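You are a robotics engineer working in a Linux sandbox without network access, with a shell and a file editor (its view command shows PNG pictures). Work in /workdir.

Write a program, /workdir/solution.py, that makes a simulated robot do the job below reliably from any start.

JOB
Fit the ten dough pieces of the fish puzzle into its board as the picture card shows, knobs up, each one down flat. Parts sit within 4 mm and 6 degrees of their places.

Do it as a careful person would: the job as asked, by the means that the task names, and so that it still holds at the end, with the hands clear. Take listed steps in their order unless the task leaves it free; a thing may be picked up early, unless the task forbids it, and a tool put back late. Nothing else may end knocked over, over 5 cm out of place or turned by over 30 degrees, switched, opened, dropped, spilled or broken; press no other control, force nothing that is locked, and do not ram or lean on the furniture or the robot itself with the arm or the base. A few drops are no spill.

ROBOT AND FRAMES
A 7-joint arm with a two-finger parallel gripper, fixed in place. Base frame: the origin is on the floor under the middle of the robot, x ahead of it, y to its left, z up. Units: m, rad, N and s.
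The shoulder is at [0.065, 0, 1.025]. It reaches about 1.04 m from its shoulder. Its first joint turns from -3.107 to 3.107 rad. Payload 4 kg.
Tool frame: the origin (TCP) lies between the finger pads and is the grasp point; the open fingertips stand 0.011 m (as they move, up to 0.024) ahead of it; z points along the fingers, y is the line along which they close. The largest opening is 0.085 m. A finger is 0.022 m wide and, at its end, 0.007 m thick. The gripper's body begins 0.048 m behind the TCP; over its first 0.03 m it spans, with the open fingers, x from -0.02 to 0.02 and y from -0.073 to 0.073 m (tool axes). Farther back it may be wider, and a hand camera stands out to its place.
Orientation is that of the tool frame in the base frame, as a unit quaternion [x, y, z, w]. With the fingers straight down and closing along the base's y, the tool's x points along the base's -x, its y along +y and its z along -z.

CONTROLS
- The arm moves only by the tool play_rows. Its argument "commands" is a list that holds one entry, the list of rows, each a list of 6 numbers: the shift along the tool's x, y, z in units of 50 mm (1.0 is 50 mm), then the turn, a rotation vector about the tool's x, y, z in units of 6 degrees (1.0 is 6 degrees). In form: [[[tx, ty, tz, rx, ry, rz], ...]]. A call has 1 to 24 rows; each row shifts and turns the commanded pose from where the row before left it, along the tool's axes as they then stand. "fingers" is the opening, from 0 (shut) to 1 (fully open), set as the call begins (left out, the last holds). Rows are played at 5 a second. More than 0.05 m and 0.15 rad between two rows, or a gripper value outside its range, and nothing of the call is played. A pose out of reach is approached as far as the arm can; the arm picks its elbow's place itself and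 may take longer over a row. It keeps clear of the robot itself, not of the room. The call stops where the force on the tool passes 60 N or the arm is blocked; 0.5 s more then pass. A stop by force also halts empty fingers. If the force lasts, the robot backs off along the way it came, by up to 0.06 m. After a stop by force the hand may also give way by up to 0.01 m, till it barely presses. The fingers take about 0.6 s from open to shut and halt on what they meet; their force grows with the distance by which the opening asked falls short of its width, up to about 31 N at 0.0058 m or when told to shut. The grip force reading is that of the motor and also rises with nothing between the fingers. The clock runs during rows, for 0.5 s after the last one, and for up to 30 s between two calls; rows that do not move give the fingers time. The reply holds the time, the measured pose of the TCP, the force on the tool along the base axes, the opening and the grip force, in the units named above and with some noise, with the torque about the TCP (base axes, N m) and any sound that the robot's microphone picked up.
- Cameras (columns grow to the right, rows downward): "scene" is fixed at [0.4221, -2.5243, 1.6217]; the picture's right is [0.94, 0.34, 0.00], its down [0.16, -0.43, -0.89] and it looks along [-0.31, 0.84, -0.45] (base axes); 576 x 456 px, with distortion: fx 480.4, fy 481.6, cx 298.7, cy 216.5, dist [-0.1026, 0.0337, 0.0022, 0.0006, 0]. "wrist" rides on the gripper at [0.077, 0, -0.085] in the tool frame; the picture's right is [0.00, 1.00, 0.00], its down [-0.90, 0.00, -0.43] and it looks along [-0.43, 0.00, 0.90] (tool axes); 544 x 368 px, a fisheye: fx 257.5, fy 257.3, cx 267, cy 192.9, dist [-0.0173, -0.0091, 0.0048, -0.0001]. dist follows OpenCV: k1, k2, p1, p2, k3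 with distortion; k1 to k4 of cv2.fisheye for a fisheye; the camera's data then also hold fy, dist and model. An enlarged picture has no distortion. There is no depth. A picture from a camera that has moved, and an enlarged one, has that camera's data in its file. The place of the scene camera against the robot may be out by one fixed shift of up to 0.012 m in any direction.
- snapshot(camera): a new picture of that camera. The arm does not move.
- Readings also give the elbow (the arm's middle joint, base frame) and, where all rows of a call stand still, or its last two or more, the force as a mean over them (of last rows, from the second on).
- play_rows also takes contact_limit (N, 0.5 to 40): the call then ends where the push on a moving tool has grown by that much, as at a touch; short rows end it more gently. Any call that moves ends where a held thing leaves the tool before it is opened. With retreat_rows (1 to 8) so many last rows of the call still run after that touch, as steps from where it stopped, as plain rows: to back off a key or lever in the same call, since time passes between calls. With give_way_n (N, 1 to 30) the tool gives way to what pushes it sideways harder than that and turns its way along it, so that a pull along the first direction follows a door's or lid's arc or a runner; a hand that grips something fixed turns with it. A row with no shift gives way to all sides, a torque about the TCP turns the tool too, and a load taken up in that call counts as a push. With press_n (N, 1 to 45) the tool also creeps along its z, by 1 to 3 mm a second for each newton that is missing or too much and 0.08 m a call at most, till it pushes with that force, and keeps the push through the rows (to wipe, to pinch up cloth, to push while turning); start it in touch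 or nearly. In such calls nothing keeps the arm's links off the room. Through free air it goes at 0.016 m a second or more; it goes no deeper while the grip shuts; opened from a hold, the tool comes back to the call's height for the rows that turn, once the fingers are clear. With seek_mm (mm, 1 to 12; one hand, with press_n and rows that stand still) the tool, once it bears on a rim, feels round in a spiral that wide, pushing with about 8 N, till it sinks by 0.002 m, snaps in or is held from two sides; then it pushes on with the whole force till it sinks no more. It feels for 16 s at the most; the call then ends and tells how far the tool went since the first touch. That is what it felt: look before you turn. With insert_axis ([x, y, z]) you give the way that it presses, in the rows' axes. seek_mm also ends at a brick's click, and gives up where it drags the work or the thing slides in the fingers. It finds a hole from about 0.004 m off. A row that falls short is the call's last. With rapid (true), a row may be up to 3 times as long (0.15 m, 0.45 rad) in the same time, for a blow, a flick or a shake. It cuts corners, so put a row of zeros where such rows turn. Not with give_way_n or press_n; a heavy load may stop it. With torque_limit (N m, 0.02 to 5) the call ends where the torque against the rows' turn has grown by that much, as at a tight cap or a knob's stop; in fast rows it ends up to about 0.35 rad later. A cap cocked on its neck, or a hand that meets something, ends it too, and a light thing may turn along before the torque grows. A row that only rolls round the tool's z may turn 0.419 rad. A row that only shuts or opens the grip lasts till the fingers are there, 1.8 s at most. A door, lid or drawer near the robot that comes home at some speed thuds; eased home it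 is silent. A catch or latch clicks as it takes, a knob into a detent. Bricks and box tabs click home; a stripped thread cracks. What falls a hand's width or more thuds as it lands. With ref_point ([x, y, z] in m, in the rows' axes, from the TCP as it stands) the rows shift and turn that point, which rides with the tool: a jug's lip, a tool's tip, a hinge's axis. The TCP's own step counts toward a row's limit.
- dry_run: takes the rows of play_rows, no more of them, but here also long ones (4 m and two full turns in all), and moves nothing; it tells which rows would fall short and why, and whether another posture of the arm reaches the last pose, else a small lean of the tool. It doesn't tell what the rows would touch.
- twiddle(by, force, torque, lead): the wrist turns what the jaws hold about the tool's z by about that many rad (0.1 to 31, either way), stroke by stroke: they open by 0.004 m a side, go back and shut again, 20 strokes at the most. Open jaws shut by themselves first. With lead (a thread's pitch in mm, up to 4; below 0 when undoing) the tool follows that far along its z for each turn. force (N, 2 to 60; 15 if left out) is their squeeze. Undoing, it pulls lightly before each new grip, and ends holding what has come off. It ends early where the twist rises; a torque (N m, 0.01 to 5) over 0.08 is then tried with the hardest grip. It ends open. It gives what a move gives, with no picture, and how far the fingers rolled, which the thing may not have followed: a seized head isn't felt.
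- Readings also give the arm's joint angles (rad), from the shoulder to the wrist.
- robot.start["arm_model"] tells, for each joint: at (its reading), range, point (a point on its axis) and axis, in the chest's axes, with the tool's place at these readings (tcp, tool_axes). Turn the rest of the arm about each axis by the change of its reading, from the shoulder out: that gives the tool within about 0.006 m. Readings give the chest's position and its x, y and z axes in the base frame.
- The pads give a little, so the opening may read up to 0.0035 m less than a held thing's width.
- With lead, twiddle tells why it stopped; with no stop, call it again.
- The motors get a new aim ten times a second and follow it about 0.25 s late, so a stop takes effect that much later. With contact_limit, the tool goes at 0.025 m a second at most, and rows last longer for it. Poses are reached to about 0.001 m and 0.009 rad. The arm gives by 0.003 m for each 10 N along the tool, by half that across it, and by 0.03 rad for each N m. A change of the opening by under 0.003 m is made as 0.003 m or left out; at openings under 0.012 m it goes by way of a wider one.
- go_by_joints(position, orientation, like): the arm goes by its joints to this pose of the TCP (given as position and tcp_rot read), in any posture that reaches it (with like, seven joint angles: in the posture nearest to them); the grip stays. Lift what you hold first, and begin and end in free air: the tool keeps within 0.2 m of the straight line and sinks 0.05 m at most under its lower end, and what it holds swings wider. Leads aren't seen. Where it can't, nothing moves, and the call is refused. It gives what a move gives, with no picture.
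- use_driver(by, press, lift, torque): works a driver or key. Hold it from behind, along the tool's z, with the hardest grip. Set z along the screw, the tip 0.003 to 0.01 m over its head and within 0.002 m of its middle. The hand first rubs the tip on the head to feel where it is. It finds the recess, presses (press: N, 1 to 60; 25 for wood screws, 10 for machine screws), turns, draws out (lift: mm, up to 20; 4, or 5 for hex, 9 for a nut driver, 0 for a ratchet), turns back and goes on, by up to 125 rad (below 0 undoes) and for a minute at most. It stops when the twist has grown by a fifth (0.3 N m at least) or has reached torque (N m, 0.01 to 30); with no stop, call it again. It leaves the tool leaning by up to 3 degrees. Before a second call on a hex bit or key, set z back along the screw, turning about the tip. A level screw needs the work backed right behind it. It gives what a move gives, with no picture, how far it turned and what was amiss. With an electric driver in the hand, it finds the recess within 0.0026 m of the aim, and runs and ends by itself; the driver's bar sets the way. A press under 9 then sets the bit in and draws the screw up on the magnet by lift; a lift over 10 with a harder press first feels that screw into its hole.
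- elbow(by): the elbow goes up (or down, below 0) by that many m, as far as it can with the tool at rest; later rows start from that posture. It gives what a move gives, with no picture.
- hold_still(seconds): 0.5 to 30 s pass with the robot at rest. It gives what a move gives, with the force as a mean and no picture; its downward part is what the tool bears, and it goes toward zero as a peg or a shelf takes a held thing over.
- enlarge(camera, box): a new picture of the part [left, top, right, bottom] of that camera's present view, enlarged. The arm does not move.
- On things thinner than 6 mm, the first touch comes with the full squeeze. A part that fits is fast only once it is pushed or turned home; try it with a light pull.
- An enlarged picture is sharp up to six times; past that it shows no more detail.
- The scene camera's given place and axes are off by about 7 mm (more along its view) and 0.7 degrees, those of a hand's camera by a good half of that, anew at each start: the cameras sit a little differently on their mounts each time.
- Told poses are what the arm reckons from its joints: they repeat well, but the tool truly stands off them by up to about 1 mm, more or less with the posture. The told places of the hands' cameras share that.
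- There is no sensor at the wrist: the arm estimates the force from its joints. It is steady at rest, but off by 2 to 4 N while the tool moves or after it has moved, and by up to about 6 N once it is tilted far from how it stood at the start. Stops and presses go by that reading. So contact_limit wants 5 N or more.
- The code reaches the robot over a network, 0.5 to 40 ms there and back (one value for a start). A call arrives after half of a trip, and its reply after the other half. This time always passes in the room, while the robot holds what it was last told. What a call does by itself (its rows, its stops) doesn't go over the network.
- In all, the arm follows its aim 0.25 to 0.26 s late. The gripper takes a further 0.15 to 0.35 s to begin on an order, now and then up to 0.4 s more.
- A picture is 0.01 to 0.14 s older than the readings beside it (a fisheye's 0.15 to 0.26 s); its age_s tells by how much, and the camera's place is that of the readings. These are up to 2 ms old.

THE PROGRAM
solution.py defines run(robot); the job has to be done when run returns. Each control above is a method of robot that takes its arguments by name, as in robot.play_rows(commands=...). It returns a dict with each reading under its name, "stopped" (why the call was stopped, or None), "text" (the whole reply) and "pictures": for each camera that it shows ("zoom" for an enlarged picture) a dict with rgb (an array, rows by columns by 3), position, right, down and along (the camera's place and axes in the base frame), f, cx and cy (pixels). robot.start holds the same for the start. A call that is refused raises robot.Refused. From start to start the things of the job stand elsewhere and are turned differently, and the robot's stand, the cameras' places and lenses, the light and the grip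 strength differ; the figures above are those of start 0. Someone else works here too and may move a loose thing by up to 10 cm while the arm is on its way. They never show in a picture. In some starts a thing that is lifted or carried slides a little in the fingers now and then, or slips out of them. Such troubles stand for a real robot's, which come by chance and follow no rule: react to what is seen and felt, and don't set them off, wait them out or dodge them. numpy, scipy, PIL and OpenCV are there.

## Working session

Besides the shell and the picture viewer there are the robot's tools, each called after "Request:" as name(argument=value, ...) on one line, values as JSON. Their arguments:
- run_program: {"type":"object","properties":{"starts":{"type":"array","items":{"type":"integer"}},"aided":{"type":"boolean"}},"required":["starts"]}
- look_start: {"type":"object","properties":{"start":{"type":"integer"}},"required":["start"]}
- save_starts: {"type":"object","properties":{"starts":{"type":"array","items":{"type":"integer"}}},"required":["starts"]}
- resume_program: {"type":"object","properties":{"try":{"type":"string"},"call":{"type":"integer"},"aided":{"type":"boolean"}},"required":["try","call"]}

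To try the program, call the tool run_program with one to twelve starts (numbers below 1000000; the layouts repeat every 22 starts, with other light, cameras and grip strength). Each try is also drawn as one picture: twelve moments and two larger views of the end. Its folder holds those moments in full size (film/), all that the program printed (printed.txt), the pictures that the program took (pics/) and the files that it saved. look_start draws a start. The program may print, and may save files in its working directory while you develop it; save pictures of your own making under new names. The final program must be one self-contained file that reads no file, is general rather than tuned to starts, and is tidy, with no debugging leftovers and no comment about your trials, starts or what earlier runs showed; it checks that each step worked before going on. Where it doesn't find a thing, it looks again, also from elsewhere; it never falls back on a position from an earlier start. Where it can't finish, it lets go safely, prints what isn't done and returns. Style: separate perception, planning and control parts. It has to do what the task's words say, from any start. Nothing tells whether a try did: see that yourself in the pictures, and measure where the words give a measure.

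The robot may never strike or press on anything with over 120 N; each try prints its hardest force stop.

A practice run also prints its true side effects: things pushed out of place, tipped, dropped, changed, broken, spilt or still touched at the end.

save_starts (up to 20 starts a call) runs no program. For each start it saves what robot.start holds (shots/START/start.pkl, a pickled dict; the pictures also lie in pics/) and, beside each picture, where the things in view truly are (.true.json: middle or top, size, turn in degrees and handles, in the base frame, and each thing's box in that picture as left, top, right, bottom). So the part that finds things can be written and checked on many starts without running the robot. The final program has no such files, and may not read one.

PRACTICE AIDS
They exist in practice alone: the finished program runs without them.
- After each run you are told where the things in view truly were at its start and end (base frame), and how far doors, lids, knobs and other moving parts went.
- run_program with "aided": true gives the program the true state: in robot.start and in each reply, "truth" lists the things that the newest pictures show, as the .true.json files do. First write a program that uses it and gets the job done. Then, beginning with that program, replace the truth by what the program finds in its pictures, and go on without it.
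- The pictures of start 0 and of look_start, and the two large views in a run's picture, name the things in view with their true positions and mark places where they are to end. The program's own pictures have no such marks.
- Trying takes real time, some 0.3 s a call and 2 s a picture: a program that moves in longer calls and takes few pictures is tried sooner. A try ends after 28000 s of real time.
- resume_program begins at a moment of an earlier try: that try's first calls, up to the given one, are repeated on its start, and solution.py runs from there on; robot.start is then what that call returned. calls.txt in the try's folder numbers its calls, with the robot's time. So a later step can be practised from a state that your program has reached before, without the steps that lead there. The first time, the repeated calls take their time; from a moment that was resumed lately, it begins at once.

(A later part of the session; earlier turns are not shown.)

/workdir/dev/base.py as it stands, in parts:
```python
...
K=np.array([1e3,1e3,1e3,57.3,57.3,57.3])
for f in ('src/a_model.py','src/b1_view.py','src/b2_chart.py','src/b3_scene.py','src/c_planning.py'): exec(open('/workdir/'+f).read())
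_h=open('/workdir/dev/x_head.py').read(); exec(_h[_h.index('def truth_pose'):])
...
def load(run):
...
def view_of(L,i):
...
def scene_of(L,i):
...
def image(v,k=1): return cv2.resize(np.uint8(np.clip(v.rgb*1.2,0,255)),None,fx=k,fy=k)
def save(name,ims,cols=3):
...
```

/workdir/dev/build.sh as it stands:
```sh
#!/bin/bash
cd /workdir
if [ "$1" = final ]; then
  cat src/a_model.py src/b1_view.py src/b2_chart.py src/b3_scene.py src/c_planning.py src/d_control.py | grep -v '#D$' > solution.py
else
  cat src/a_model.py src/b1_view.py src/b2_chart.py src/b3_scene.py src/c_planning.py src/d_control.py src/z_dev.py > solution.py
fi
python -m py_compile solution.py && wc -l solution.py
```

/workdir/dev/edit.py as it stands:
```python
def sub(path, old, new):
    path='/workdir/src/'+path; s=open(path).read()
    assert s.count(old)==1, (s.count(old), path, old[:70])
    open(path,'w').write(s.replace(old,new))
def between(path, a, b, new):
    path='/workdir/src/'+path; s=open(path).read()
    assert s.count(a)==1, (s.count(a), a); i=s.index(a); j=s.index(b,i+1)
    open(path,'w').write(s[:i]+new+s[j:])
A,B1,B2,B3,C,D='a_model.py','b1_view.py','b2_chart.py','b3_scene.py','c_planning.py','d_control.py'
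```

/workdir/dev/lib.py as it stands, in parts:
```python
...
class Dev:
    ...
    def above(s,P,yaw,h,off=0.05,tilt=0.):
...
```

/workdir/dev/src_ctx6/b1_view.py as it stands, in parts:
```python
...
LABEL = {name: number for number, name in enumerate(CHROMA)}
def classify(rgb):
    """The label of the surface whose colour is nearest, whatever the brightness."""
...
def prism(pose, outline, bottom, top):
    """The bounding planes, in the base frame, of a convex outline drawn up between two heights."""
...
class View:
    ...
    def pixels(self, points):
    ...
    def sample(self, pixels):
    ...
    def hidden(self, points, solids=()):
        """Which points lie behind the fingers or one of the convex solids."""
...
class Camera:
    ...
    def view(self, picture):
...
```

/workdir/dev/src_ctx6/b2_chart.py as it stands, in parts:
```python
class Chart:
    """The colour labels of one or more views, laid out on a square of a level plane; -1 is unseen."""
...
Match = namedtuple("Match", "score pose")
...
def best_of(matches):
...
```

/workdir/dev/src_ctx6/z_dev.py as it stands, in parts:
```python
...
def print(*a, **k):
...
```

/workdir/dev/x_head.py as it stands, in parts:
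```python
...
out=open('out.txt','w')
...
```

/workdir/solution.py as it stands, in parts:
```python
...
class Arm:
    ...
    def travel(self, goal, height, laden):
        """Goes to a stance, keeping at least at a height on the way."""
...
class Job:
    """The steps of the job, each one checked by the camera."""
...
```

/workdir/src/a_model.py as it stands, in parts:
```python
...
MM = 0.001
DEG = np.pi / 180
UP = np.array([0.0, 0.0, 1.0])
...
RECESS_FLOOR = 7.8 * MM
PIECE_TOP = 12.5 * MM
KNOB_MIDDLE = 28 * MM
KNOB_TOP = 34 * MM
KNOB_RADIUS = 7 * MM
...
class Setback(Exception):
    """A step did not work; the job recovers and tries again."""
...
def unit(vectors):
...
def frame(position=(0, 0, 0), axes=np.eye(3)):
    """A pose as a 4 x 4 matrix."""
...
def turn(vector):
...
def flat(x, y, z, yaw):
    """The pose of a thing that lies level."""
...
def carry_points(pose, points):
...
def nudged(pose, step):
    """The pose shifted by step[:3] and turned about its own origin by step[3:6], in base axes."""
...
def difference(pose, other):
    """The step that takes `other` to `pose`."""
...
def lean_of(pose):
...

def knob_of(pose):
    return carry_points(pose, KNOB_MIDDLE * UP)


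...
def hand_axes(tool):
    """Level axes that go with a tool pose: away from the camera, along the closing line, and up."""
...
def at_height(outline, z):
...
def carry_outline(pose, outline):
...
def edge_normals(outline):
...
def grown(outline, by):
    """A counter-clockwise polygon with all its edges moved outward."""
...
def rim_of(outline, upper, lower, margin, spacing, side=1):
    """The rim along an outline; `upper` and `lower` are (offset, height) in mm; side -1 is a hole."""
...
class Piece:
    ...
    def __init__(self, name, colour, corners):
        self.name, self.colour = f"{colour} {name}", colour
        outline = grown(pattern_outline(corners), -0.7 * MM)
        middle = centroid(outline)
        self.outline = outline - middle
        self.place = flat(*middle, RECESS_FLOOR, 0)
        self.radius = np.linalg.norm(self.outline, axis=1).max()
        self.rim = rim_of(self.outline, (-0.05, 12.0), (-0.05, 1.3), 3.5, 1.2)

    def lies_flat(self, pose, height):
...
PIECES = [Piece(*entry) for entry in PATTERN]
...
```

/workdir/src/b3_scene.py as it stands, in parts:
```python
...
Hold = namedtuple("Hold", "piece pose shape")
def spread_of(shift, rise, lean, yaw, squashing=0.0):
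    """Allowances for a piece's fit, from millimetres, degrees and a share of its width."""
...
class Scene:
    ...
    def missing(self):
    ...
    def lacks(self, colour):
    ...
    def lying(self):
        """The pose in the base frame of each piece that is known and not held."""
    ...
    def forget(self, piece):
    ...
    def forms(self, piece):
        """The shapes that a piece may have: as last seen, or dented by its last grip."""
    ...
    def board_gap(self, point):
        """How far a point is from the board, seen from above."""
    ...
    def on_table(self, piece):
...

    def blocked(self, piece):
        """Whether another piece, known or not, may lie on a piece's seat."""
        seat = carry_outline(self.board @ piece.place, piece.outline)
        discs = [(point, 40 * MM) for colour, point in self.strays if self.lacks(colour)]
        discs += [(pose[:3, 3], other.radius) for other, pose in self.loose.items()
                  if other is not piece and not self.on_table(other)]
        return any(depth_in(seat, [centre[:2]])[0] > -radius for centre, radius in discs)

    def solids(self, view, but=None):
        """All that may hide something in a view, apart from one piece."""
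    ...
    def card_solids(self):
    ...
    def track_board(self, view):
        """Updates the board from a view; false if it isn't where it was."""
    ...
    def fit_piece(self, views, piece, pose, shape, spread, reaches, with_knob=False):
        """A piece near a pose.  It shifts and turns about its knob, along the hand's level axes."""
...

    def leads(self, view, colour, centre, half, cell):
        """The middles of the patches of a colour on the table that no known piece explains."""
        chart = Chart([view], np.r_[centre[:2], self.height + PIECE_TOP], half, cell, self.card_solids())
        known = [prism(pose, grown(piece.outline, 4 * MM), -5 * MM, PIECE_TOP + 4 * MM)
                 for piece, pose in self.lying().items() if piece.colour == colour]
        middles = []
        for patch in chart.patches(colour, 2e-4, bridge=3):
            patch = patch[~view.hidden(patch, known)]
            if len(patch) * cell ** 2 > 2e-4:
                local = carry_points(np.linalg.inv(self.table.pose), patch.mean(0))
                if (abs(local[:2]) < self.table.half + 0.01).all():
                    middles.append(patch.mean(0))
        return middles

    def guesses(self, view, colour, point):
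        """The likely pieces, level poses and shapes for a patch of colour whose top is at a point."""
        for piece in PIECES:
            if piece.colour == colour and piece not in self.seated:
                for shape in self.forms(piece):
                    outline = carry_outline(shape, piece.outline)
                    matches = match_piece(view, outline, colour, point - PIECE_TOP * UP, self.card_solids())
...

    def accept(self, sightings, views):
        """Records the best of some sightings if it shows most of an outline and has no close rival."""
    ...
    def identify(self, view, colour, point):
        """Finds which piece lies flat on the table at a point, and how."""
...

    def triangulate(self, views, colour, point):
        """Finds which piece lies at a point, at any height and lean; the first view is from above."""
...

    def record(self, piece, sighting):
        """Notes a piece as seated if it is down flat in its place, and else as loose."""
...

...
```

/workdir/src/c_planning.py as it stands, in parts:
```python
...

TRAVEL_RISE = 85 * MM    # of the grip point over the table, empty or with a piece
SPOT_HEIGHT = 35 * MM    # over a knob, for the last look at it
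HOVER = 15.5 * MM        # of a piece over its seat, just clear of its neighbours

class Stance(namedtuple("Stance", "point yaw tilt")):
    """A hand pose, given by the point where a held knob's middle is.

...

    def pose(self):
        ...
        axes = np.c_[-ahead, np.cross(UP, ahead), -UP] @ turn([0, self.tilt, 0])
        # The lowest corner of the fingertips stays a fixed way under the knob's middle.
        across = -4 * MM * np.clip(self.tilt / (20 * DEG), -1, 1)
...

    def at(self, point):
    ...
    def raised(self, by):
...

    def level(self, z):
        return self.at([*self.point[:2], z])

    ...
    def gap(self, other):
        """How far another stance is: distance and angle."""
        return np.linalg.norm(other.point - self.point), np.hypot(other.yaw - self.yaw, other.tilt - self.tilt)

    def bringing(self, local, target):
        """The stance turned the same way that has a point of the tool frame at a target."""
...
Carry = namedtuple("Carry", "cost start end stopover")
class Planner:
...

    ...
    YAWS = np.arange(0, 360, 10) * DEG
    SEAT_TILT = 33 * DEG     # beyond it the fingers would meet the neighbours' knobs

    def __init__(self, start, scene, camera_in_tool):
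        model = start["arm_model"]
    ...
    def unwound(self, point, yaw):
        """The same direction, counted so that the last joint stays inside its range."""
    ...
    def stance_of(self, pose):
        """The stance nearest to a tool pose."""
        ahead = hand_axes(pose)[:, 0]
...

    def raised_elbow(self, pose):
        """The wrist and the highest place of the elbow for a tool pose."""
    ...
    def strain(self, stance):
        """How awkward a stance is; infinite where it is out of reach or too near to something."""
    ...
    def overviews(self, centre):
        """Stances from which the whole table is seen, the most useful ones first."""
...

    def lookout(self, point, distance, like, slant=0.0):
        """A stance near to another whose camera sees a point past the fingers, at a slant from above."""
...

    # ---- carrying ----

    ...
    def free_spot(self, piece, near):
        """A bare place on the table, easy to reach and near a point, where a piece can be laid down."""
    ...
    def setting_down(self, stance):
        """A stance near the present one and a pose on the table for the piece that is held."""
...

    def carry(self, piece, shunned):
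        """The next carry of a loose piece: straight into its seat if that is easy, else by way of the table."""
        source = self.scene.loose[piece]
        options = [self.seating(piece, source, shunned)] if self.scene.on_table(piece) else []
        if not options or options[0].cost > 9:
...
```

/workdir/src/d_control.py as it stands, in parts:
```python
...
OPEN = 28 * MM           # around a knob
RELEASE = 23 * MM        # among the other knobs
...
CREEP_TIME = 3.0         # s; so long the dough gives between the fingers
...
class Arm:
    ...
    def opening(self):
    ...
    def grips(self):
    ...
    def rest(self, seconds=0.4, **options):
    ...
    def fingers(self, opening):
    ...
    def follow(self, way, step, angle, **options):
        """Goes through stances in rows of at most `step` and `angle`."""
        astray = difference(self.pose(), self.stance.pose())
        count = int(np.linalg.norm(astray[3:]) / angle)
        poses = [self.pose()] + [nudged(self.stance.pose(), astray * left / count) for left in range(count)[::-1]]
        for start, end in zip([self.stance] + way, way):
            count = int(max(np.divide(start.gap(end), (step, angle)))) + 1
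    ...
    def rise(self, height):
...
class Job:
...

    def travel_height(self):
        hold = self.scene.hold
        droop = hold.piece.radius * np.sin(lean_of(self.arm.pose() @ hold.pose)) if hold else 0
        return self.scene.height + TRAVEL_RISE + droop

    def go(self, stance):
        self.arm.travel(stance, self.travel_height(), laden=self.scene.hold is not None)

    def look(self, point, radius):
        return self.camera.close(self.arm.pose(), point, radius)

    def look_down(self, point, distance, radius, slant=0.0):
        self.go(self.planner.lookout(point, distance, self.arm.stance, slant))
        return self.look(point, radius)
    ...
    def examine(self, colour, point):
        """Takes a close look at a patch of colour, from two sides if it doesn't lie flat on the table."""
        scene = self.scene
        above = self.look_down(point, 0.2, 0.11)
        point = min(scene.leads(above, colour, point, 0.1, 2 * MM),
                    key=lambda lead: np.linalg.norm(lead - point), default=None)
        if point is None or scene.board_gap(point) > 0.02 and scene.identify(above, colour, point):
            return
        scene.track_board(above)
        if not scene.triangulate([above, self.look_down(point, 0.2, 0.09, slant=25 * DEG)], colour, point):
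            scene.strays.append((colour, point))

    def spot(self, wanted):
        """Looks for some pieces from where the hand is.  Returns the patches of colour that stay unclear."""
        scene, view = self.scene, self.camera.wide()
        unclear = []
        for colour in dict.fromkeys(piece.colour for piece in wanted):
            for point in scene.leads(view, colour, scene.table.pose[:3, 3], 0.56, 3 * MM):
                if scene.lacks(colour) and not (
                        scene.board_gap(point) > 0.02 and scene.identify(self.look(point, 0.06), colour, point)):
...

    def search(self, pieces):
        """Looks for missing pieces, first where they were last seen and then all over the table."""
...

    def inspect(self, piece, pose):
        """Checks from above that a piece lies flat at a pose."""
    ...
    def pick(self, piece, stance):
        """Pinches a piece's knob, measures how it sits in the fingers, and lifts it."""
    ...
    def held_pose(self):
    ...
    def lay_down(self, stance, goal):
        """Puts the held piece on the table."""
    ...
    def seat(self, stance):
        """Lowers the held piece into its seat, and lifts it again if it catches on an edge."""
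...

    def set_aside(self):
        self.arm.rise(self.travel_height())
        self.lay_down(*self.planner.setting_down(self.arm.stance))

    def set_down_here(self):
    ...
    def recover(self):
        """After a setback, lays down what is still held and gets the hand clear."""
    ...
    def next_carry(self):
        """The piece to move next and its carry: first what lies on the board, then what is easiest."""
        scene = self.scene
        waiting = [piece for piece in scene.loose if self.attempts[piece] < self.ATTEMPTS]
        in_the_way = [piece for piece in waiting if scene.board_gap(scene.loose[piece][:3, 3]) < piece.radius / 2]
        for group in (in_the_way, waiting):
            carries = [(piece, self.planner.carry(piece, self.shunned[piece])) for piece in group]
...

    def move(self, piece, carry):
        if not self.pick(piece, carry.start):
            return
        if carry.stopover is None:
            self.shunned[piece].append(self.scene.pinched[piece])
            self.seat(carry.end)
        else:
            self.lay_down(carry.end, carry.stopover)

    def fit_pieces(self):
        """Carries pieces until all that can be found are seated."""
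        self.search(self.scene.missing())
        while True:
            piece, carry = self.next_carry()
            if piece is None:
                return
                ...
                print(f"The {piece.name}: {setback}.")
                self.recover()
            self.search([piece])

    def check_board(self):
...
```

View /tmp/v.png

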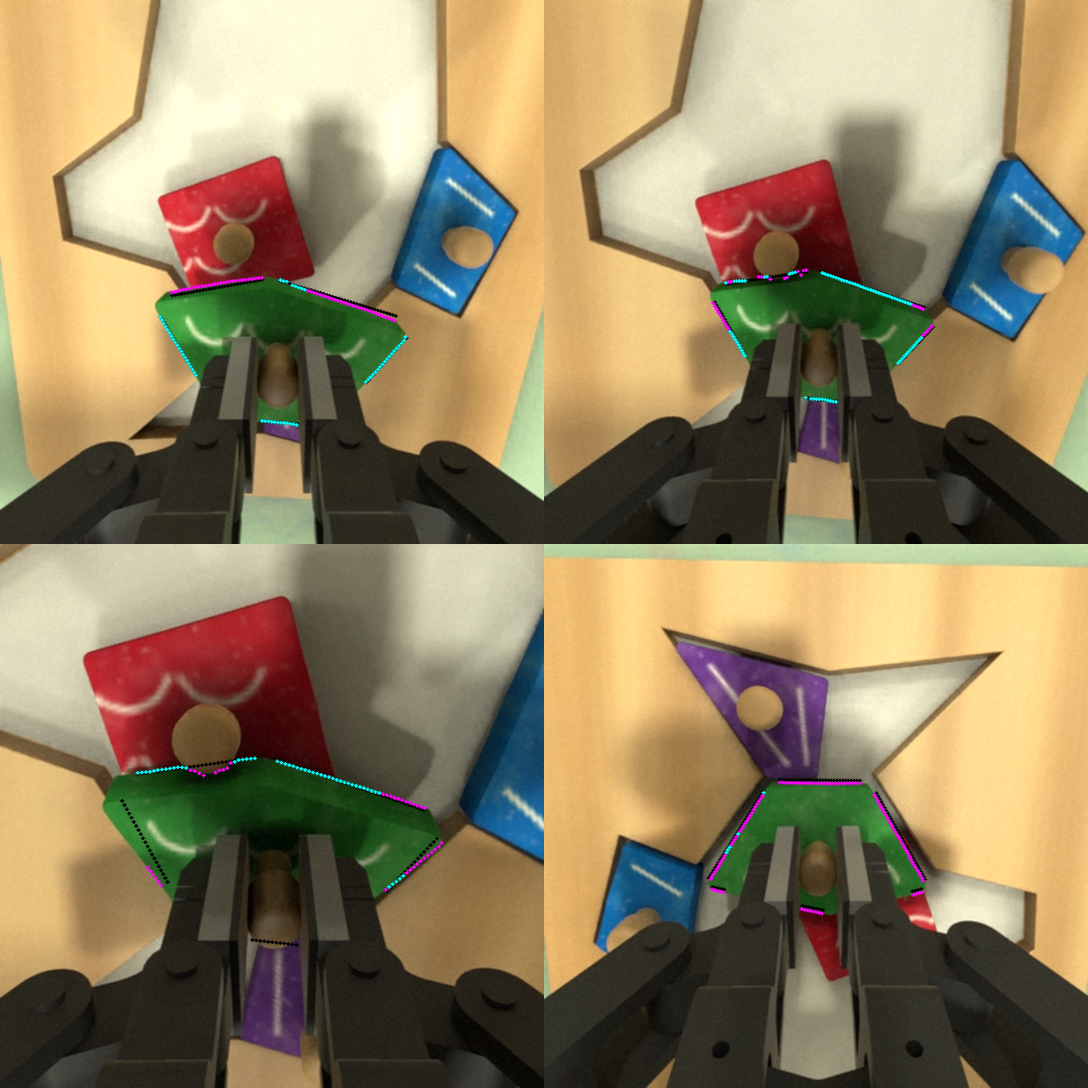

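```bash
cd /workdir && cat > /tmp/t.py <<'EOF'
exec(open('dev/base.py').read())
L=load('045_start0'); ims=[]
for i in (42,43,45,46):
    v=view_of(L,i); ims.append(image(v,0.9)); t=L[i]['W'].get((1,'t')); print(i,t['centre'],t['foot_top_z'],t['yaw'],t.get('tilt'),np.round(v.eye,3))
    S=scene_of(L,i); print('   leads',S.leads(v,'red',np.array(t['centre']),0.1,2*MM), [p.name for p in S.missing()])
save('/tmp/v.png',ims,2)
EOF
python /tmp/t.py
```

```text
42 [0.428, 0.424, 0.762] [0.729, 0.796] -115.0 90 [0.43 0.42 0.94]
   leads [array([0.44, 0.43, 0.74])] ['red upper front']
43 [0.428, 0.424, 0.762] [0.729, 0.796] -115.0 90 [0.35 0.44 0.92]
   leads [array([0.45, 0.42, 0.74])] ['red upper front']
45 [0.428, 0.424, 0.762] [0.729, 0.796] -115.0 90 [0.43 0.42 0.94]
   leads [array([0.44, 0.42, 0.74])] ['red upper front']
46 [0.428, 0.424, 0.762] [0.729, 0.796] -115.0 90 [0.47 0.34 0.92]
   leads [array([0.43, 0.44, 0.74])] ['red upper front']
```

View /tmp/v.png

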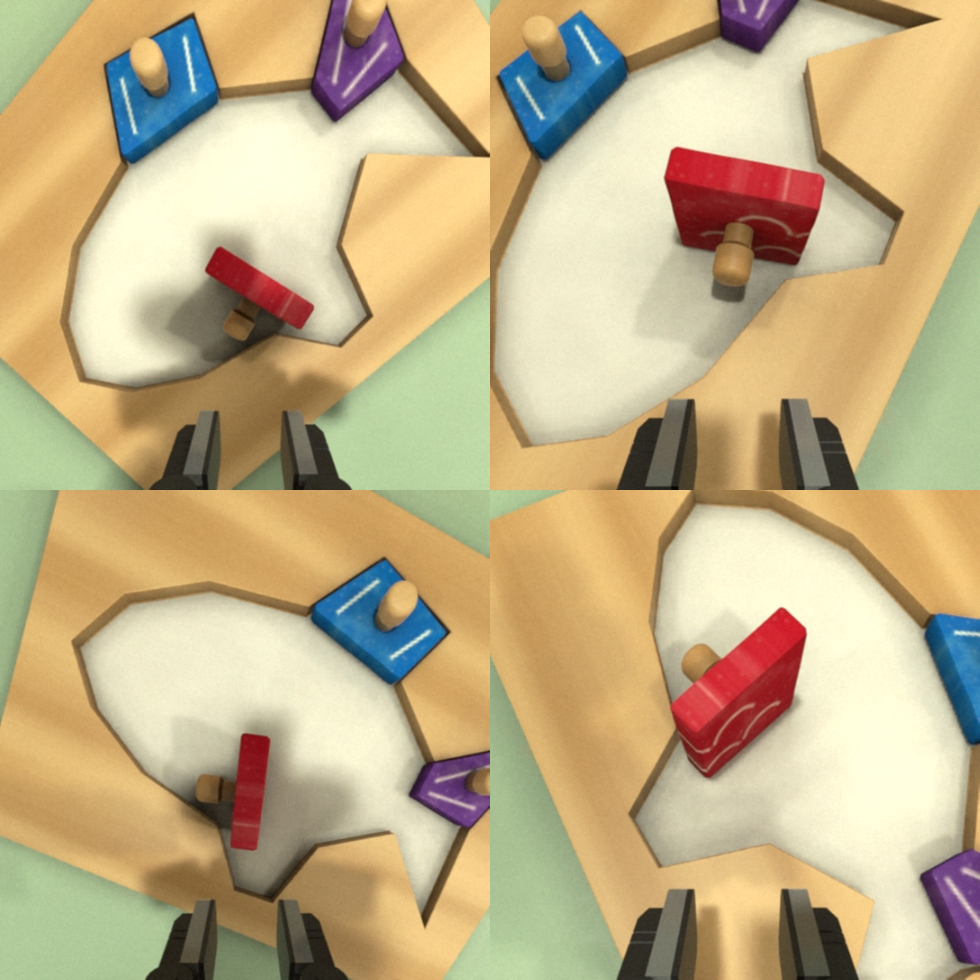

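```bash
cd /workdir && python - <<'EOF'
exec(open('dev/edit.py').read())
# ---- model
sub(A,'''def knob_of(pose):''','''def tipped(pose):
    """Whether a piece leans too far to be taken by its knob."""
    return lean_of(pose) > 40 * DEG


def knob_of(pose):''')
sub(A,'''        self.rim = rim_of(self.outline, (-0.05, 12.0), (-0.05, 1.3), 3.5, 1.2)
''','''        self.corners = np.r_[at_height(self.outline, 0), at_height(self.outline, PIECE_TOP)]
        self.rim = rim_of(self.outline, (-0.05, 12.0), (-0.05, 1.3), 3.5, 1.2)
''')
# ---- perception
open('src/b2_chart.py','a').write('''

def match_solid(eyes, patches, corners):
    """Poses, in any attitude, in which a convex solid covers the patch that each eye sees on a level plane.

    A match's score is the mean miss of its silhouettes in mm, negated.
    """
    angles = np.arange(0, 360, 15) * DEG
    directions = np.c_[np.cos(angles), np.sin(angles)]
    extents = np.array([(patch[:, :2] @ directions.T).max(0) for patch in patches])
    level, middle = patches[0][0, 2], corners.mean(0)

    def misses(points):
        shadows = [eye + (points - eye) * (eye[2] - level) / (eye[2] - points[..., 2:]) for eye in eyes]
        return (np.stack([(shadow[..., :2] @ directions.T).max(-2) for shadow in shadows], -2) - extents) / MM

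    sights = unit(np.array([patch.mean(0) for patch in patches]) - eyes)
    across = np.eye(3) - sights[:, :, None] * sights[:, None]
    centre = np.linalg.lstsq(across.sum(0), np.einsum("nij,nj->i", across, eyes), rcond=None)[0]
    attitudes = Rotation.random(6000, 0).as_matrix()
    rough = misses(centre + (corners - middle) @ attitudes.transpose(0, 2, 1))
    rough -= rough @ directions @ directions.T * 2 / len(angles)    # whatever a shift would mend

    def refined(attitude):
        def pose_at(x):
            return nudged(frame(centre, attitude), x) @ frame(-middle)

        def errors(x):
            miss = misses(carry_points(pose_at(x), corners)).ravel() - 1    # the corners are rounded
            return np.where(miss > 0, 0.6 * miss, miss)                     # and a part may be hidden

        solution = least_squares(errors, np.zeros(6), loss="soft_l1", x_scale=np.repeat([MM, 0.03], 3), max_nfev=25)
        return Match(-abs(solution.fun).mean(), pose_at(solution.x))

    return [refined(attitude) for attitude in attitudes[np.argsort(abs(rough).mean((1, 2)))[:40]]]
''')
between(B3,'''    def leads(self, view, colour, centre, half, cell):''','''    def guesses(''','''    def patches(self, view, colour, centre, half, cell):
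        """The patches of a colour on the table that no known piece explains."""
        chart = Chart([view], np.r_[centre[:2], self.height + PIECE_TOP], half, cell, self.card_solids())
        known = [prism(pose, grown(piece.outline, 4 * MM), -5 * MM, PIECE_TOP + 4 * MM)
                 for piece, pose in self.lying().items() if piece.colour == colour]
        patches = [patch[~view.hidden(patch, known)] for patch in chart.patches(colour, 2e-4, bridge=3)]
        to_table = np.linalg.inv(self.table.pose)
        return [patch for patch in patches if len(patch) * cell ** 2 > 2e-4
                and (abs(carry_points(to_table, patch.mean(0))[:2]) < self.table.half + 0.01).all()]

    def patch_near(self, view, colour, point):
        return min(self.patches(view, colour, point, 0.11, MM),
                   key=lambda patch: np.linalg.norm(patch.mean(0) - point), default=None)

''')
between(B3,'''    def triangulate(self, views, colour, point):''','''    def record(''','''    def fit_leaning(self, views, piece, pose, shape):
        rough = self.fit_piece(views, piece, pose, shape, spread_of(5, 8, 15, 10, 0.03), (10, 7, 5), True)
        return self.fit_piece(views, piece, rough.pose, rough.shape, spread_of(3, 5, 8, 5, 0.02), (5, 3, 2, 1.5), True)

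    def triangulate(self, views, colour, point):
        """Finds which piece lies knob up at a point, at any height; the first view is from above."""
        eye = views[0].eye
        tops = [point + (eye - point) * rise / (eye - point)[2] for rise in np.array([0, 10, 20, 30]) * MM]
        return self.accept([(piece, self.fit_leaning(views, piece, pose, shape))
                            for top in tops for piece, pose, shape in self.guesses(views[0], colour, top)], views)

    def knob_misfit(self, views, piece, pose):
        """The share of a knob's axis at which the views show something other than wood."""
        points = carry_points(pose, np.arange(15, 33, 2)[:, None] * MM * UP)
        body = prism(pose, piece.outline, 0, PIECE_TOP)
        return np.mean([(classify(view.sample(view.pixels(points)[None])[0]) != LABEL["wood"])
                        & ~view.hidden(points, self.solids(view) + [body]) for view in views])

    def find_tumbled(self, views, colour, point):
        """Finds which piece is at a point, in whatever attitude."""
        patches = [self.patch_near(view, colour, point) for view in views]
        eyes = np.array([view.eye for view, patch in zip(views, patches) if patch is not None])
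        patches = [patch for patch in patches if patch is not None]
        if len(patches) < 2:
            return None
        options = [(match.score - 4 * self.knob_misfit(views, piece, match.pose), piece, match.pose, shape)
                   for piece in self.missing() if piece.colour == colour for shape in self.forms(piece)
                   for match in match_solid(eyes, patches, carry_points(shape, piece.corners))]
        score, piece, pose, shape = max(options, key=lambda option: option[0])
        print("   tumbled", piece.name, round(score, 2), np.round(pose[:3, 3], 3), np.round(pose[:3, 2], 2), round(lean_of(pose) / DEG))  #D
        if not tipped(pose):
            return self.accept([(piece, self.fit_leaning(views, piece, pose, shape))], views)
        if score < -2.5:
            return None
        self.loose[piece] = pose
        return piece

''')
sub(D,'''        point = min(scene.leads(above, colour, point, 0.1, 2 * MM),
                    key=lambda lead: np.linalg.norm(lead - point), default=None)
        if point is None or scene.board_gap(point) > 0.02 and scene.identify(above, colour, point):
            return
        scene.track_board(above)
        if not scene.triangulate([above, self.look_down(point, 0.2, 0.09, slant=25 * DEG)], colour, point):
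            scene.strays.append((colour, point))
''','''        patch = scene.patch_near(above, colour, point)
        if patch is None:
            return
        point = patch.mean(0)
        if scene.board_gap(point) > 0.02 and scene.identify(above, colour, point):
            return
        scene.track_board(above)
        views = [above, self.look_down(point, 0.2, 0.1, slant=25 * DEG)]
        if scene.triangulate(views, colour, point):
            return
        self.go(self.planner.side_look(point, 0.2, self.arm.stance, 25 * DEG))
        if not scene.find_tumbled(views + [self.look(point, 0.1)], colour, point):
            scene.strays.append((colour, point))
''')
sub(D,'''"""Takes a close look at a patch of colour, from two sides if it doesn't lie flat on the table."""''','''"""Takes a close look at a patch of colour, and from more sides if it doesn't lie flat on the table."""''')
sub(D,'''            for point in scene.leads(view, colour, scene.table.pose[:3, 3], 0.56, 3 * MM):
''','''            for patch in scene.patches(view, colour, scene.table.pose[:3, 3], 0.56, 3 * MM):
                point = patch.mean(0)
''')
EOF
cat > /tmp/t.py <<'EOF'
exec(open('dev/base.py').read())
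def test(run,k,ids):
    L=load(run); S=scene_of(L,ids[0]); V=[view_of(L,i) for i in ids]; t=L[ids[0]]['W'].get((k,'t')); print(t['centre'],t['foot_top_z'],t['yaw'],t.get('tilt'))
    p=PIECES[k]; pt=S.patch_near(V[0],p.colour,np.array(t['centre'])).mean(0); t0=time.time(); S.find_tumbled(V,p.colour,pt); print('time',time.time()-t0)
    ims=[]
    for v in V:
        im=image(v)
        for q in v.pixels(S.patch_near(v,p.colour,pt)[::3]): cv2.circle(im,tuple(np.int32(q)),0,(255,255,255),-1)
        if p in S.loose:
            C=np.int32(v.pixels(carry_points(S.loose[p]@S.shapes[p],p.corners))); n=len(C)//2
            cv2.polylines(im,[C[:n]],True,(0,0,0)); cv2.polylines(im,[C[n:]],True,(0,255,255)); cv2.circle(im,tuple(np.int32(v.pixels(knob_of(S.loose[p])))),5,(0,255,0),-1)
        c=np.int32(v.pixels(pt+0.015*UP)); h=170; ims.append(im[max(c[1]-h,0):c[1]+h,max(c[0]-h,0):c[0]+h])
    return ims
import re
print([ (m.group(1)) for m in re.finditer(r'pic (\d+) examine',open('runs/041_start13/out.txt').read())])
ims=test('045_start0',1,[42,43,46])
save('/tmp/v.png',ims,3)
EOF
cp /tmp/t.py dev/t16.py; python dev/t16.py
```

```text
['34', '35', '93', '94', '96', '97', '242', '243', '245', '246', '275', '276', '278', '279', '294', '295', '297', '298']
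[0.428, 0.424, 0.762] [0.729, 0.796] -115.0 90
   tumbled red upper front -1.39 [0.44 0.42 0.76] [-0.9   0.44 -0.02] 91
time 2.0030133724212646Traceback (most recent call last):
  File "/workdir/dev/t16.py", line 16, in <module>
    ims=test('045_start0',1,[42,43,46])
  File "/workdir/dev/t16.py", line 8, in test
    for q in v.pixels(S.patch_near(v,p.colour,pt)[::3]): cv2.circle(im,tuple(np.int32(q)),0,(255,255,255),-1)
                      ~~~~~~~~~~~~~~~~~~~~~~~~~~~^^^^^
TypeError: 'NoneType' object is not subscriptable
```

```bash
cd /workdir && python - <<'EOF'
s=open('dev/t16.py').read()
s=s.replace("t0=time.time(); S.find","t0=time.time(); PP={v:S.patch_near(v,p.colour,pt) for v in V}; S.find").replace("v.pixels(S.patch_near(v,p.colour,pt)[::3])","v.pixels(PP[v][::3])")
s=s.replace("print([ (m","#print([ (m").replace("ims=test('045_start0',1,[42,43,46])","ims=test('045_start0',1,[42,43,46])+test('041_start13',3,[93,94,97])")
open('dev/t16.py','w').write(s)
EOF
python dev/t16.py
```

```text
[0.428, 0.424, 0.762] [0.729, 0.796] -115.0 90
   tumbled red upper front -1.39 [0.44 0.42 0.76] [-0.9   0.44 -0.02] 91
time 2.24818754196167
[0.572, 0.433, 0.75] [0.711, 0.79] 46.0 126
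   tumbled orange upper middle -0.89 [0.58 0.45 0.76] [-0.24 -0.75 -0.61] 128
time 1.9559743404388428
```

View /tmp/v.png

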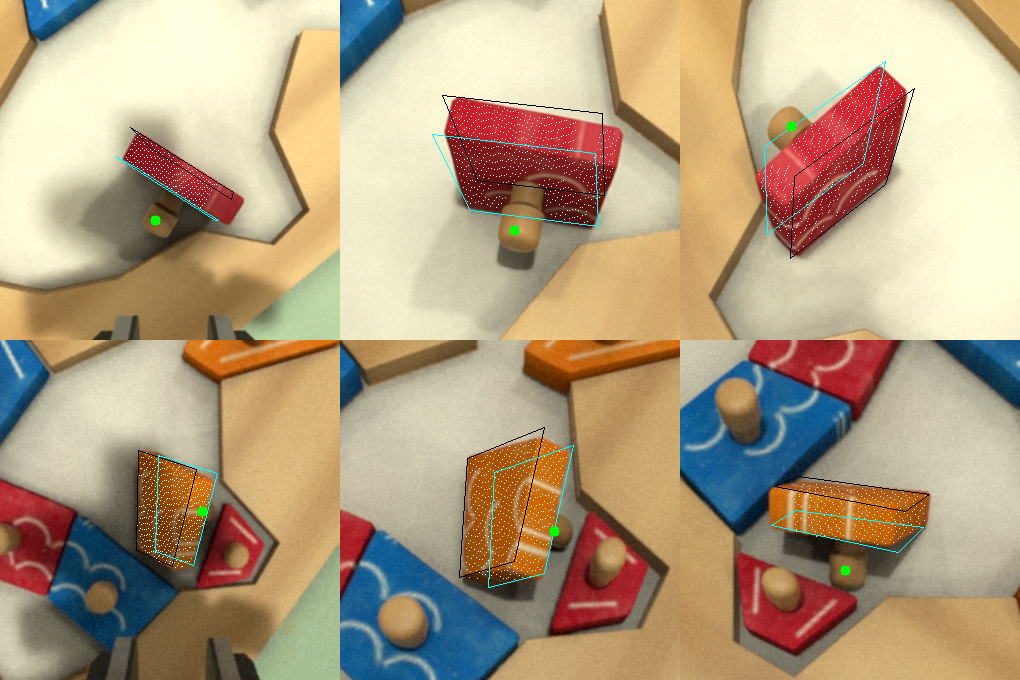

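```bash
cd /workdir && python - <<'EOF'
exec(open('dev/edit.py').read())
sub(B2,'''    return [refined(attitude) for attitude in attitudes[np.argsort(abs(rough).mean((1, 2)))[:40]]]
''','''    # A flat solid looks much alike when it is turned in its own plane, or turned over.
    matches = [refined(attitude) for attitude in attitudes[np.argsort(abs(rough).mean((1, 2)))[:25]]]
    best = best_of(matches).pose[:3, :3]
    return matches + [refined(best @ turn([over, 0, 0]) @ turn(angle * UP))
                      for over in (0, np.pi) for angle in angles[::2]]
''')
# ---- planning
between(C,'''class Stance(''','''        # The lowest corner of''','''class Stance(namedtuple("Stance", "point yaw tilt bank", defaults=[0.0])):
    """A hand pose, given by the point where a held knob's middle is.

    The camera sits on the side opposite to `yaw`.  A positive `tilt` about the
    closing axis points the fingers toward the camera's side and leaves the pads upright.
    `bank` is the slope of the closing axis.
    """

    def pose(self):
        ahead = np.array([np.cos(self.yaw), np.sin(self.yaw), 0])
        axes = turn(self.bank * ahead) @ np.c_[-ahead, np.cross(UP, ahead), -UP] @ turn([0, self.tilt, 0])
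''')
sub(C,'''    def level(self, z):''','''    def backed(self, by):
        return self.at(self.point - by * self.pose()[:3, 2])

    def level(self, z):''')
sub(C,'''np.hypot(other.yaw - self.yaw, other.tilt - self.tilt)''','''np.linalg.norm(np.subtract(other[1:], self[1:]))''')
between(C,'''        """The stance nearest to a tool pose."""''','''    def raised_elbow(''','''        """The stance of a tool pose."""
        ahead = hand_axes(pose)[:, 0]
        yaw = self.unwound(pose[:3, 3], np.arctan2(ahead[1], ahead[0]))
        tilt = np.arctan2(-pose[:3, 2] @ ahead, -pose[:3, 0] @ ahead)
        return Stance(np.zeros(3), yaw, tilt, np.arcsin(pose[2, 1])).bringing(np.zeros(3), pose[:3, 3])

''')
sub(C,'''    SEAT_TILT = 33 * DEG     # beyond it the fingers would meet the neighbours' knobs
''','''    SEAT_TILT = 33 * DEG     # beyond it the fingers would meet the neighbours' knobs
    BANK = 38 * DEG          # beyond it the knuckles would
''')
between(C,'''    def lookout(self, point, distance, like, slant=0.0):''','''    # ---- carrying ----''','''    def lookout(self, point, distance, like, slant=0.0, aside=0.0):
        """A stance whose camera sees a point past the fingers, at a slant from above.

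        If it can be, it is turned by `aside`, either way, from another stance.
        """
        sight = self.eye + distance * np.array([-np.sin(12 * DEG), 0, np.cos(12 * DEG)])
        wanted = 12 * DEG + slant
        trials = [Stance(point, self.unwound(point, like.yaw + by), tilt).bringing(sight, point)
                  for by in np.arange(0, 360, 20) * DEG for tilt in wanted + np.array([0, -10, 10, 20, 35]) * DEG]
        return min(trials, key=lambda trial: self.strain(trial) + ((trial.tilt - wanted) / (8 * DEG)) ** 2
                   + (0.5 + aside) * (abs(trial.yaw - like.yaw) - aside) ** 2)

''')
sub(C,'''    def carry(self, piece, shunned):
        """The next carry of a loose piece: straight into its seat if that is easy, else by way of the table."""
        source = self.scene.loose[piece]
''','''    def edge_grip(self, piece, source):
        """The best carry of a tipped piece: it starts with a grip on both faces, at the raised edge."""
        outline = carry_outline(self.scene.shapes[piece], piece.outline)
        normals = edge_normals(outline)
        options = []
        for closing in (source[:3, 2], -source[:3, 2]):
            yaw = self.unwound(source[:3, 3], np.arctan2(-closing[0], closing[1]))
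            bank = np.arcsin(closing[2])
            for tilt in self.TILTS:
                outward = unit(-Stance(source[:3, 3], yaw, tilt, bank).pose()[:3, 2] @ source[:3, :2])
                edge = 1 / (normals @ outward / (normals * outline).sum(1)).max()
                point = carry_points(source, np.r_[max(edge - 3 * MM, 19 * MM) * outward, PIECE_TOP / 2])
                stance = Stance(point, yaw, tilt, np.clip(bank, -self.BANK, self.BANK))
                options.append(Carry(self.strain(stance) + (tilt / (15 * DEG)) ** 2, stance, None, source))
        return min(options, key=lambda carry: carry.cost)

    def tipping_back(self, stance):
        """A stance near the present one that stands a piece held by its faces on the table, leaning knob up."""
        piece, pose, shape = self.scene.hold
        spot = self.free_spot(piece, stance.point)
        ends = [Stance(spot, self.unwound(spot, yaw), stance.tilt, np.sign(pose[1, 2]) * self.BANK)
                .bringing(pose[:3, 3], spot) for yaw in self.YAWS]
        lowest = carry_points(ends[0].pose() @ pose @ shape, piece.corners)[:, 2].min()
        return min((end.raised(self.scene.height + MM - lowest) for end in ends),
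                   key=lambda end: self.strain(end) + 0.3 * (end.yaw - stance.yaw) ** 2)

    def carry(self, piece, shunned):
        """The next carry of a loose piece: straight into its seat if that is easy, else by way of the table."""
        source = self.scene.loose[piece]
        if tipped(source):
            carry = self.edge_grip(piece, source)
            return carry if np.isfinite(carry.cost) else None
''')
sub(C,'''TRAVEL_RISE = 85 * MM    # of the grip point over the table, empty or with a piece
''','''TRAVEL_RISE = 43 * MM    # of the grip point over the tallest piece, empty or with a piece
''')
sub(B3,'''    def blocked(self, piece):''','''    def tallest(self):
        """The height of the highest knob or corner of a piece that is not held, or of a seated one's knob."""
        tops = [carry_points(pose, np.r_[piece.corners, [KNOB_TOP * UP]])[:, 2].max()
                for piece, pose in self.loose.items()]
        return max(tops + [self.height + RECESS_FLOOR + KNOB_TOP])

    def blocked(self, piece):''')
# ---- control
sub(D,'''        astray = difference(self.pose(), self.stance.pose())
        count = int(np.linalg.norm(astray[3:]) / angle)
        poses = [self.pose()] + [nudged(self.stance.pose(), astray * left / count) for left in range(count)[::-1]]
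''','''        poses = [self.pose()]
''')
between(D,'''    def travel_height(self):''','''    def go(self''','''    def travel_height(self):
        hold, droop = self.scene.hold, 0
        if hold and tipped(self.held_pose()):
            droop = 2 * hold.piece.radius - KNOB_MIDDLE
        elif hold:
            droop = hold.piece.radius * np.sin(lean_of(self.held_pose()))
        return self.scene.tallest() + TRAVEL_RISE + droop

''')
sub(D,'''    def look_down(self, point, distance, radius, slant=0.0):
        self.go(self.planner.lookout(point, distance, self.arm.stance, slant))''','''    def look_down(self, point, distance, radius, slant=0.0, aside=0.0):
        self.go(self.planner.lookout(point, distance, self.arm.stance, slant, aside))''')
sub(D,'''        self.go(self.planner.side_look(point, 0.2, self.arm.stance, 25 * DEG))
        if not scene.find_tumbled(views + [self.look(point, 0.1)], colour, point):
''','''        views.append(self.look_down(point, 0.2, 0.1, slant=25 * DEG, aside=110 * DEG))
        if not scene.find_tumbled(views, colour, point):
''')
sub(D,'''    def set_aside(self):
        self.arm.rise(self.travel_height())
        self.lay_down(*self.planner.setting_down(self.arm.stance))
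''','''    def pick_by_faces(self, piece, stance):
        """Pinches the raised edge of a piece that has tipped over."""
        scene, arm = self.scene, self.arm
        pose = scene.loose[piece]
        self.last_seen[piece] = pose[:3, 3]
        arm.fingers(OPEN)
        self.go(stance.backed(SPOT_HEIGHT))
        scene.forget(piece)
        arm.follow([stance], 5 * MM, 2 * DEG, contact_limit=8)
        arm.fingers(self.pinch * PIECE_TOP / (2 * KNOB_RADIUS) - self.tighter[piece])
        print("   edge", np.round(np.array(stance[1:]) / DEG), arm.opening(), arm.readings["grip_force"])  #D
        arm.rest(CREEP_TIME)
        print("   edge steady", arm.opening(), arm.readings["grip_force"])  #D
        if not arm.grips():
            raise Setback("its edge is not between the fingers")
        # The pads turn the piece's faces into line with themselves.
        normal = np.sign(pose[:3, 2] @ arm.pose()[:3, 1]) * arm.pose()[:3, 1]
        lined_up = frame(stance.point, turn(np.cross(pose[:3, 2], normal))) @ frame(-stance.point) @ pose
        scene.hold = Hold(piece, np.linalg.inv(arm.pose()) @ lined_up, scene.shapes[piece])

    def tip_back(self):
        """Stands a piece that is held by its faces on the table at a slant, and lets it sink down flat."""
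        arm, piece = self.arm, self.scene.hold.piece
        stance = self.planner.tipping_back(arm.stance)
        self.go(stance)
        self.last_seen[piece] = np.r_[self.held_pose()[:2, 3], self.scene.height]
        arm.fingers(RELEASE)
        self.scene.hold = None
        arm.follow([stance.backed(SPOT_HEIGHT)], 4 * MM, 2 * DEG)

    def set_aside(self):
        self.arm.rise(self.travel_height())
        if tipped(self.held_pose()):
            self.tip_back()
        else:
            self.lay_down(*self.planner.setting_down(self.arm.stance))
''')
sub(D,'''        in_the_way = [piece for piece in waiting if scene.board_gap(scene.loose[piece][:3, 3]) < piece.radius / 2]
''','''        in_the_way = [piece for piece in waiting if not scene.on_table(piece)]
''')
sub(D,'''first what lies on the board, then what is easiest''','''first what isn't flat on the table, then what is easiest''')
between(D,'''    def move(self, piece, carry):''','''    def fit_pieces(self):''','''    def move(self, piece, carry):
        if tipped(self.scene.loose[piece]):
            self.pick_by_faces(piece, carry.start)
            self.set_aside()
        elif self.pick(piece, carry.start):
            if carry.stopover is None:
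                self.shunned[piece].append(self.scene.pinched[piece])
                self.seat(carry.end)
            else:
                self.lay_down(carry.end, carry.stopover)

''')
between(D,'''    def search(self, pieces):''','''    def inspect(''','''    def search(self):
        """Looks for the missing pieces, first where they were last seen and then all over the table."""
        scene, planner = self.scene, self.planner
        nearby = [planner.lookout(self.last_seen[piece], 0.28, self.arm.stance)
                  for piece in scene.missing() if piece in self.last_seen]
        scene.strays, examined = [], []
        for number, stance in enumerate(nearby + planner.overviews(scene.table.pose[:3, 3])):
            if not scene.missing():
                return
            self.go(stance)
            unclear = self.spot()
            for colour, point in unclear if nearby or number > 1 else []:
                if scene.lacks(colour) and sum(np.linalg.norm(point - other) < 0.03 for other in examined) < 2:
                    examined.append(point)
                    self.examine(colour, point)

''')
sub(D,'''    def spot(self, wanted):
        """Looks for some pieces from where the hand is.  Returns the patches of colour that stay unclear."""''','''    def spot(self):
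        """Looks for the missing pieces from where the hand is.  Returns the patches of colour that stay unclear."""''')
sub(D,'''dict.fromkeys(piece.colour for piece in wanted)''','''dict.fromkeys(piece.colour for piece in scene.missing())''')
sub(D,'''        self.search(self.scene.missing())
        while True:
            piece, carry''','''        while True:
            self.search()
            piece, carry''')
sub(D,'''                self.recover()
            self.search([piece])
''','''                self.recover()
''')
EOF
python dev/t16.py; dev/build.sh; grep -n "def fit_pieces" -A18 src/d_control.py
```

```text
[0.428, 0.424, 0.762] [0.729, 0.796] -115.0 90
   tumbled red upper front -1.39 [0.44 0.42 0.76] [-0.9   0.44 -0.02] 91
time 2.525245189666748
[0.572, 0.433, 0.75] [0.711, 0.79] 46.0 126
   tumbled orange upper middle -0.89 [0.58 0.45 0.76] [-0.24 -0.75 -0.61] 128
time 2.4482574462890625
1966 solution.py
481:    def fit_pieces(self):
482-        """Carries pieces until all that can be found are seated."""
483-        while True:
484-            self.search()
485-            piece, carry = self.next_carry()
486-            if piece is None:
487-                return
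488-            self.attempts[piece] += 1
489-            print("CARRY", piece.name, round(carry.cost, 1), round(carry.start.tilt / DEG), carry.stopover is not None, "t", self.arm.readings["t"])  #D
490-            try:
491-                self.move(piece, carry)
492-            except Setback as setback:
493-                print(f"The {piece.name}: {setback}.")
494-                self.recover()
495-
496-    def check_board(self):
497-        """Looks at the whole board once more, and leaves the hand high over it."""
498-        scene = self.scene
499-        for _ in range(2):
```

```bash
cd /workdir && cat > dev/tip.py <<'EOF'

_seat = Job.seat; _rng = None; _drops = []
def seat(self, stance):
    global _rng
    if _rng is None: _rng = np.random.default_rng(int(abs(self.scene.board[0, 3]) * 1e5))
    n = len(self.scene.seated)
    if n in (0, 1, 3, 4, 6, 7, 9) and n not in _drops:
        _drops.append(n); pl = self.planner; piece = self.scene.hold.piece
        best = None
        for _ in range(400):
            p = carry_points(self.scene.board, np.r_[_rng.uniform(-1, 1, 2) * (0.10, 0.07), 0]) if n % 3 else pl.free_spot(piece, self.arm.stance.point)
            s = Stance(p, pl.unwound(p, _rng.uniform(-3.1, 3.1)), self.arm.stance.tilt + _rng.uniform(55, 75) * DEG, _rng.uniform(-35, 35) * DEG).level(self.scene.height + 0.085)
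            if pl.strain(s) < 5: best = s; break
        if best:
            self.arm.travel(best.raised(0.04), self.travel_height() + 0.04, True); self.arm.follow([best], 0.01, 0.1)
            self.arm.fingers(30 * MM); self.arm.rest(1)
            raise Setback("FORCED TIP")
    _seat(self, stance)
Job.seat = seat
EOF
dev/build.sh; cat dev/tip.py >> solution.py
```

```text
1966 solution.py
```

Request:
run_program(starts=[14,20], aided=true)

```text
start 14: the program ran to its end; ended at 979 s after 814 calls; force stops 0; side effects: none; picture: runs/046_start14/film.png
truly, at the start (base frame, m): puzzle board middle [0.426, 0.437, 0.738], turned -44.0 degrees; puzzle piece middle [0.613, 0.317, 0.747], turned -58.0 degrees; puzzle piece middle [0.186, 0.349, 0.747], turned -162.0 degrees; puzzle piece middle [0.419, 0.145, 0.747], turned -110.0 degrees; puzzle piece middle [0.317, 0.67, 0.747], turned -71.0 degrees; puzzle piece middle [0.314, 0.27, 0.747], turned 62.0 degrees; puzzle piece middle [0.143, 0.492, 0.747], turned -107.0 degrees; puzzle piece middle [0.645, 0.196, 0.747], turned -91.0 degrees; puzzle piece middle [0.06, 0.436, 0.747], turned 87.0 degrees; puzzle piece middle [0.543, 0.133, 0.747], turned 125.0 degrees; puzzle piece middle [0.158, 0.649, 0.747], turned 32.0 degrees; picture card middle [0.647, 0.556, 0.858], turned -43.0 degrees
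truly, at the end (base frame, m): puzzle board middle [0.426, 0.437, 0.738], turned -44.0 degrees; puzzle piece middle [0.359, 0.503, 0.755], turned -44.0 degrees; puzzle piece middle [0.416, 0.488, 0.755], turned -44.0 degrees; puzzle piece middle [0.378, 0.449, 0.755], turned -45.0 degrees; puzzle piece middle [0.451, 0.452, 0.755], turned -44.0 degrees; puzzle piece middle [0.414, 0.414, 0.755], turned -44.0 degrees; puzzle piece middle [0.464, 0.404, 0.755], turned -44.0 degrees; puzzle piece middle [0.516, 0.387, 0.755], turned -44.0 degrees; puzzle piece middle [0.476, 0.349, 0.755], turned -43.0 degrees; puzzle piece middle [0.487, 0.479, 0.755], turned -45.0 degrees; puzzle piece middle [0.384, 0.382, 0.755], turned -44.0 degrees; picture card middle [0.647, 0.556, 0.858], turned -43.0 degrees
The yellow head: FORCED TIP.
The red belly fin: FORCED TIP.
The red upper front: FORCED TIP.
The green rear: FORCED TIP.
The yellow head: it has slid in the fingers.
The orange lower tail: FORCED TIP.
The blue lower front: the robot refused a move (row 24 steps farther than a row can; nothing moved).
The pink lower middle: FORCED TIP.
All ten pieces are down flat in their places.
calls 810 pics 153 real 459 attempts [3, 2, 2, 1, 2, 3, 1, 2, 1, 3]
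worst offset [1.11 0.78]

start 20: the program ran to its end; ended at 974 s after 837 calls; force stops 0; side effects: none; picture: runs/046_start20/film.png
truly, at the start (base frame, m): puzzle board middle [0.555, 0.39, 0.738], turned -46.0 degrees; puzzle piece middle [0.875, 0.312, 0.747], turned -165.0 degrees; puzzle piece middle [0.45, 0.58, 0.747], turned -9.0 degrees; puzzle piece middle [0.772, 0.11, 0.747], turned -38.0 degrees; puzzle piece middle [0.31, 0.613, 0.747], turned 166.0 degrees; puzzle piece middle [0.399, 0.306, 0.747], turned -47.0 degrees; puzzle piece middle [0.297, 0.456, 0.747], turned 142.0 degrees; puzzle piece middle [0.714, 0.224, 0.747], turned 61.0 degrees; puzzle piece middle [0.502, 0.184, 0.747], turned 152.0 degrees; puzzle piece middle [0.653, 0.069, 0.747], turned 76.0 degrees; puzzle piece middle [0.237, 0.51, 0.747], turned -97.0 degrees
truly, at the end (base frame, m): puzzle board middle [0.555, 0.39, 0.738], turned -46.0 degrees; puzzle piece middle [0.491, 0.459, 0.755], turned -48.0 degrees; puzzle piece middle [0.547, 0.441, 0.755], turned -46.0 degrees; puzzle piece middle [0.507, 0.404, 0.755], turned -46.0 degrees; puzzle piece middle [0.581, 0.405, 0.755], turned -47.0 degrees; puzzle piece middle [0.542, 0.369, 0.755], turned -46.0 degrees; puzzle piece middle [0.591, 0.354, 0.755], turned -48.0 degrees; puzzle piece middle [0.644, 0.337, 0.755], turned -47.0 degrees; puzzle piece middle [0.602, 0.301, 0.755], turned -47.0 degrees; puzzle piece middle [0.617, 0.431, 0.755], turned -46.0 degrees; puzzle piece middle [0.511, 0.338, 0.755], turned -45.0 degrees; picture card middle [0.75, 0.575, 0.858], turned -39.0 degrees
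truly, parts that move: mini oven door turns from 0 (shut) to 88 (open) degrees: -0 at the start, -0 to -0 on the way, -0 at the end
The red upper front: FORCED TIP.
The blue lower front: FORCED TIP.
The red belly fin: FORCED TIP.
The pink lower middle: FORCED TIP.
The green rear: it is not where it was.
The green rear: FORCED TIP.
The green rear: a move was cut short (stopped in row 11: the arm was blocked (forearm on something outside); the commanded pose is now the measured one).
While recovering, a move was cut short (stopped in row 4: the arm was blocked (forearm on something outside); the commanded pose is now the measured one).
While recovering, a move was cut short (stopped in row 6: the arm was blocked (forearm on something outside); the commanded pose is now the measured one).
Setback: a move was cut short (stopped in row 5: the arm was blocked (forearm on something outside); the commanded pose is now the measured one).
The green rear: FORCED TIP.
All ten pieces are down flat in their places.
calls 837 pics 145 real 461 attempts [1, 2, 3, 1, 3, 6, 1, 1, 1, 2]
worst offset [2.33 1.57]
```

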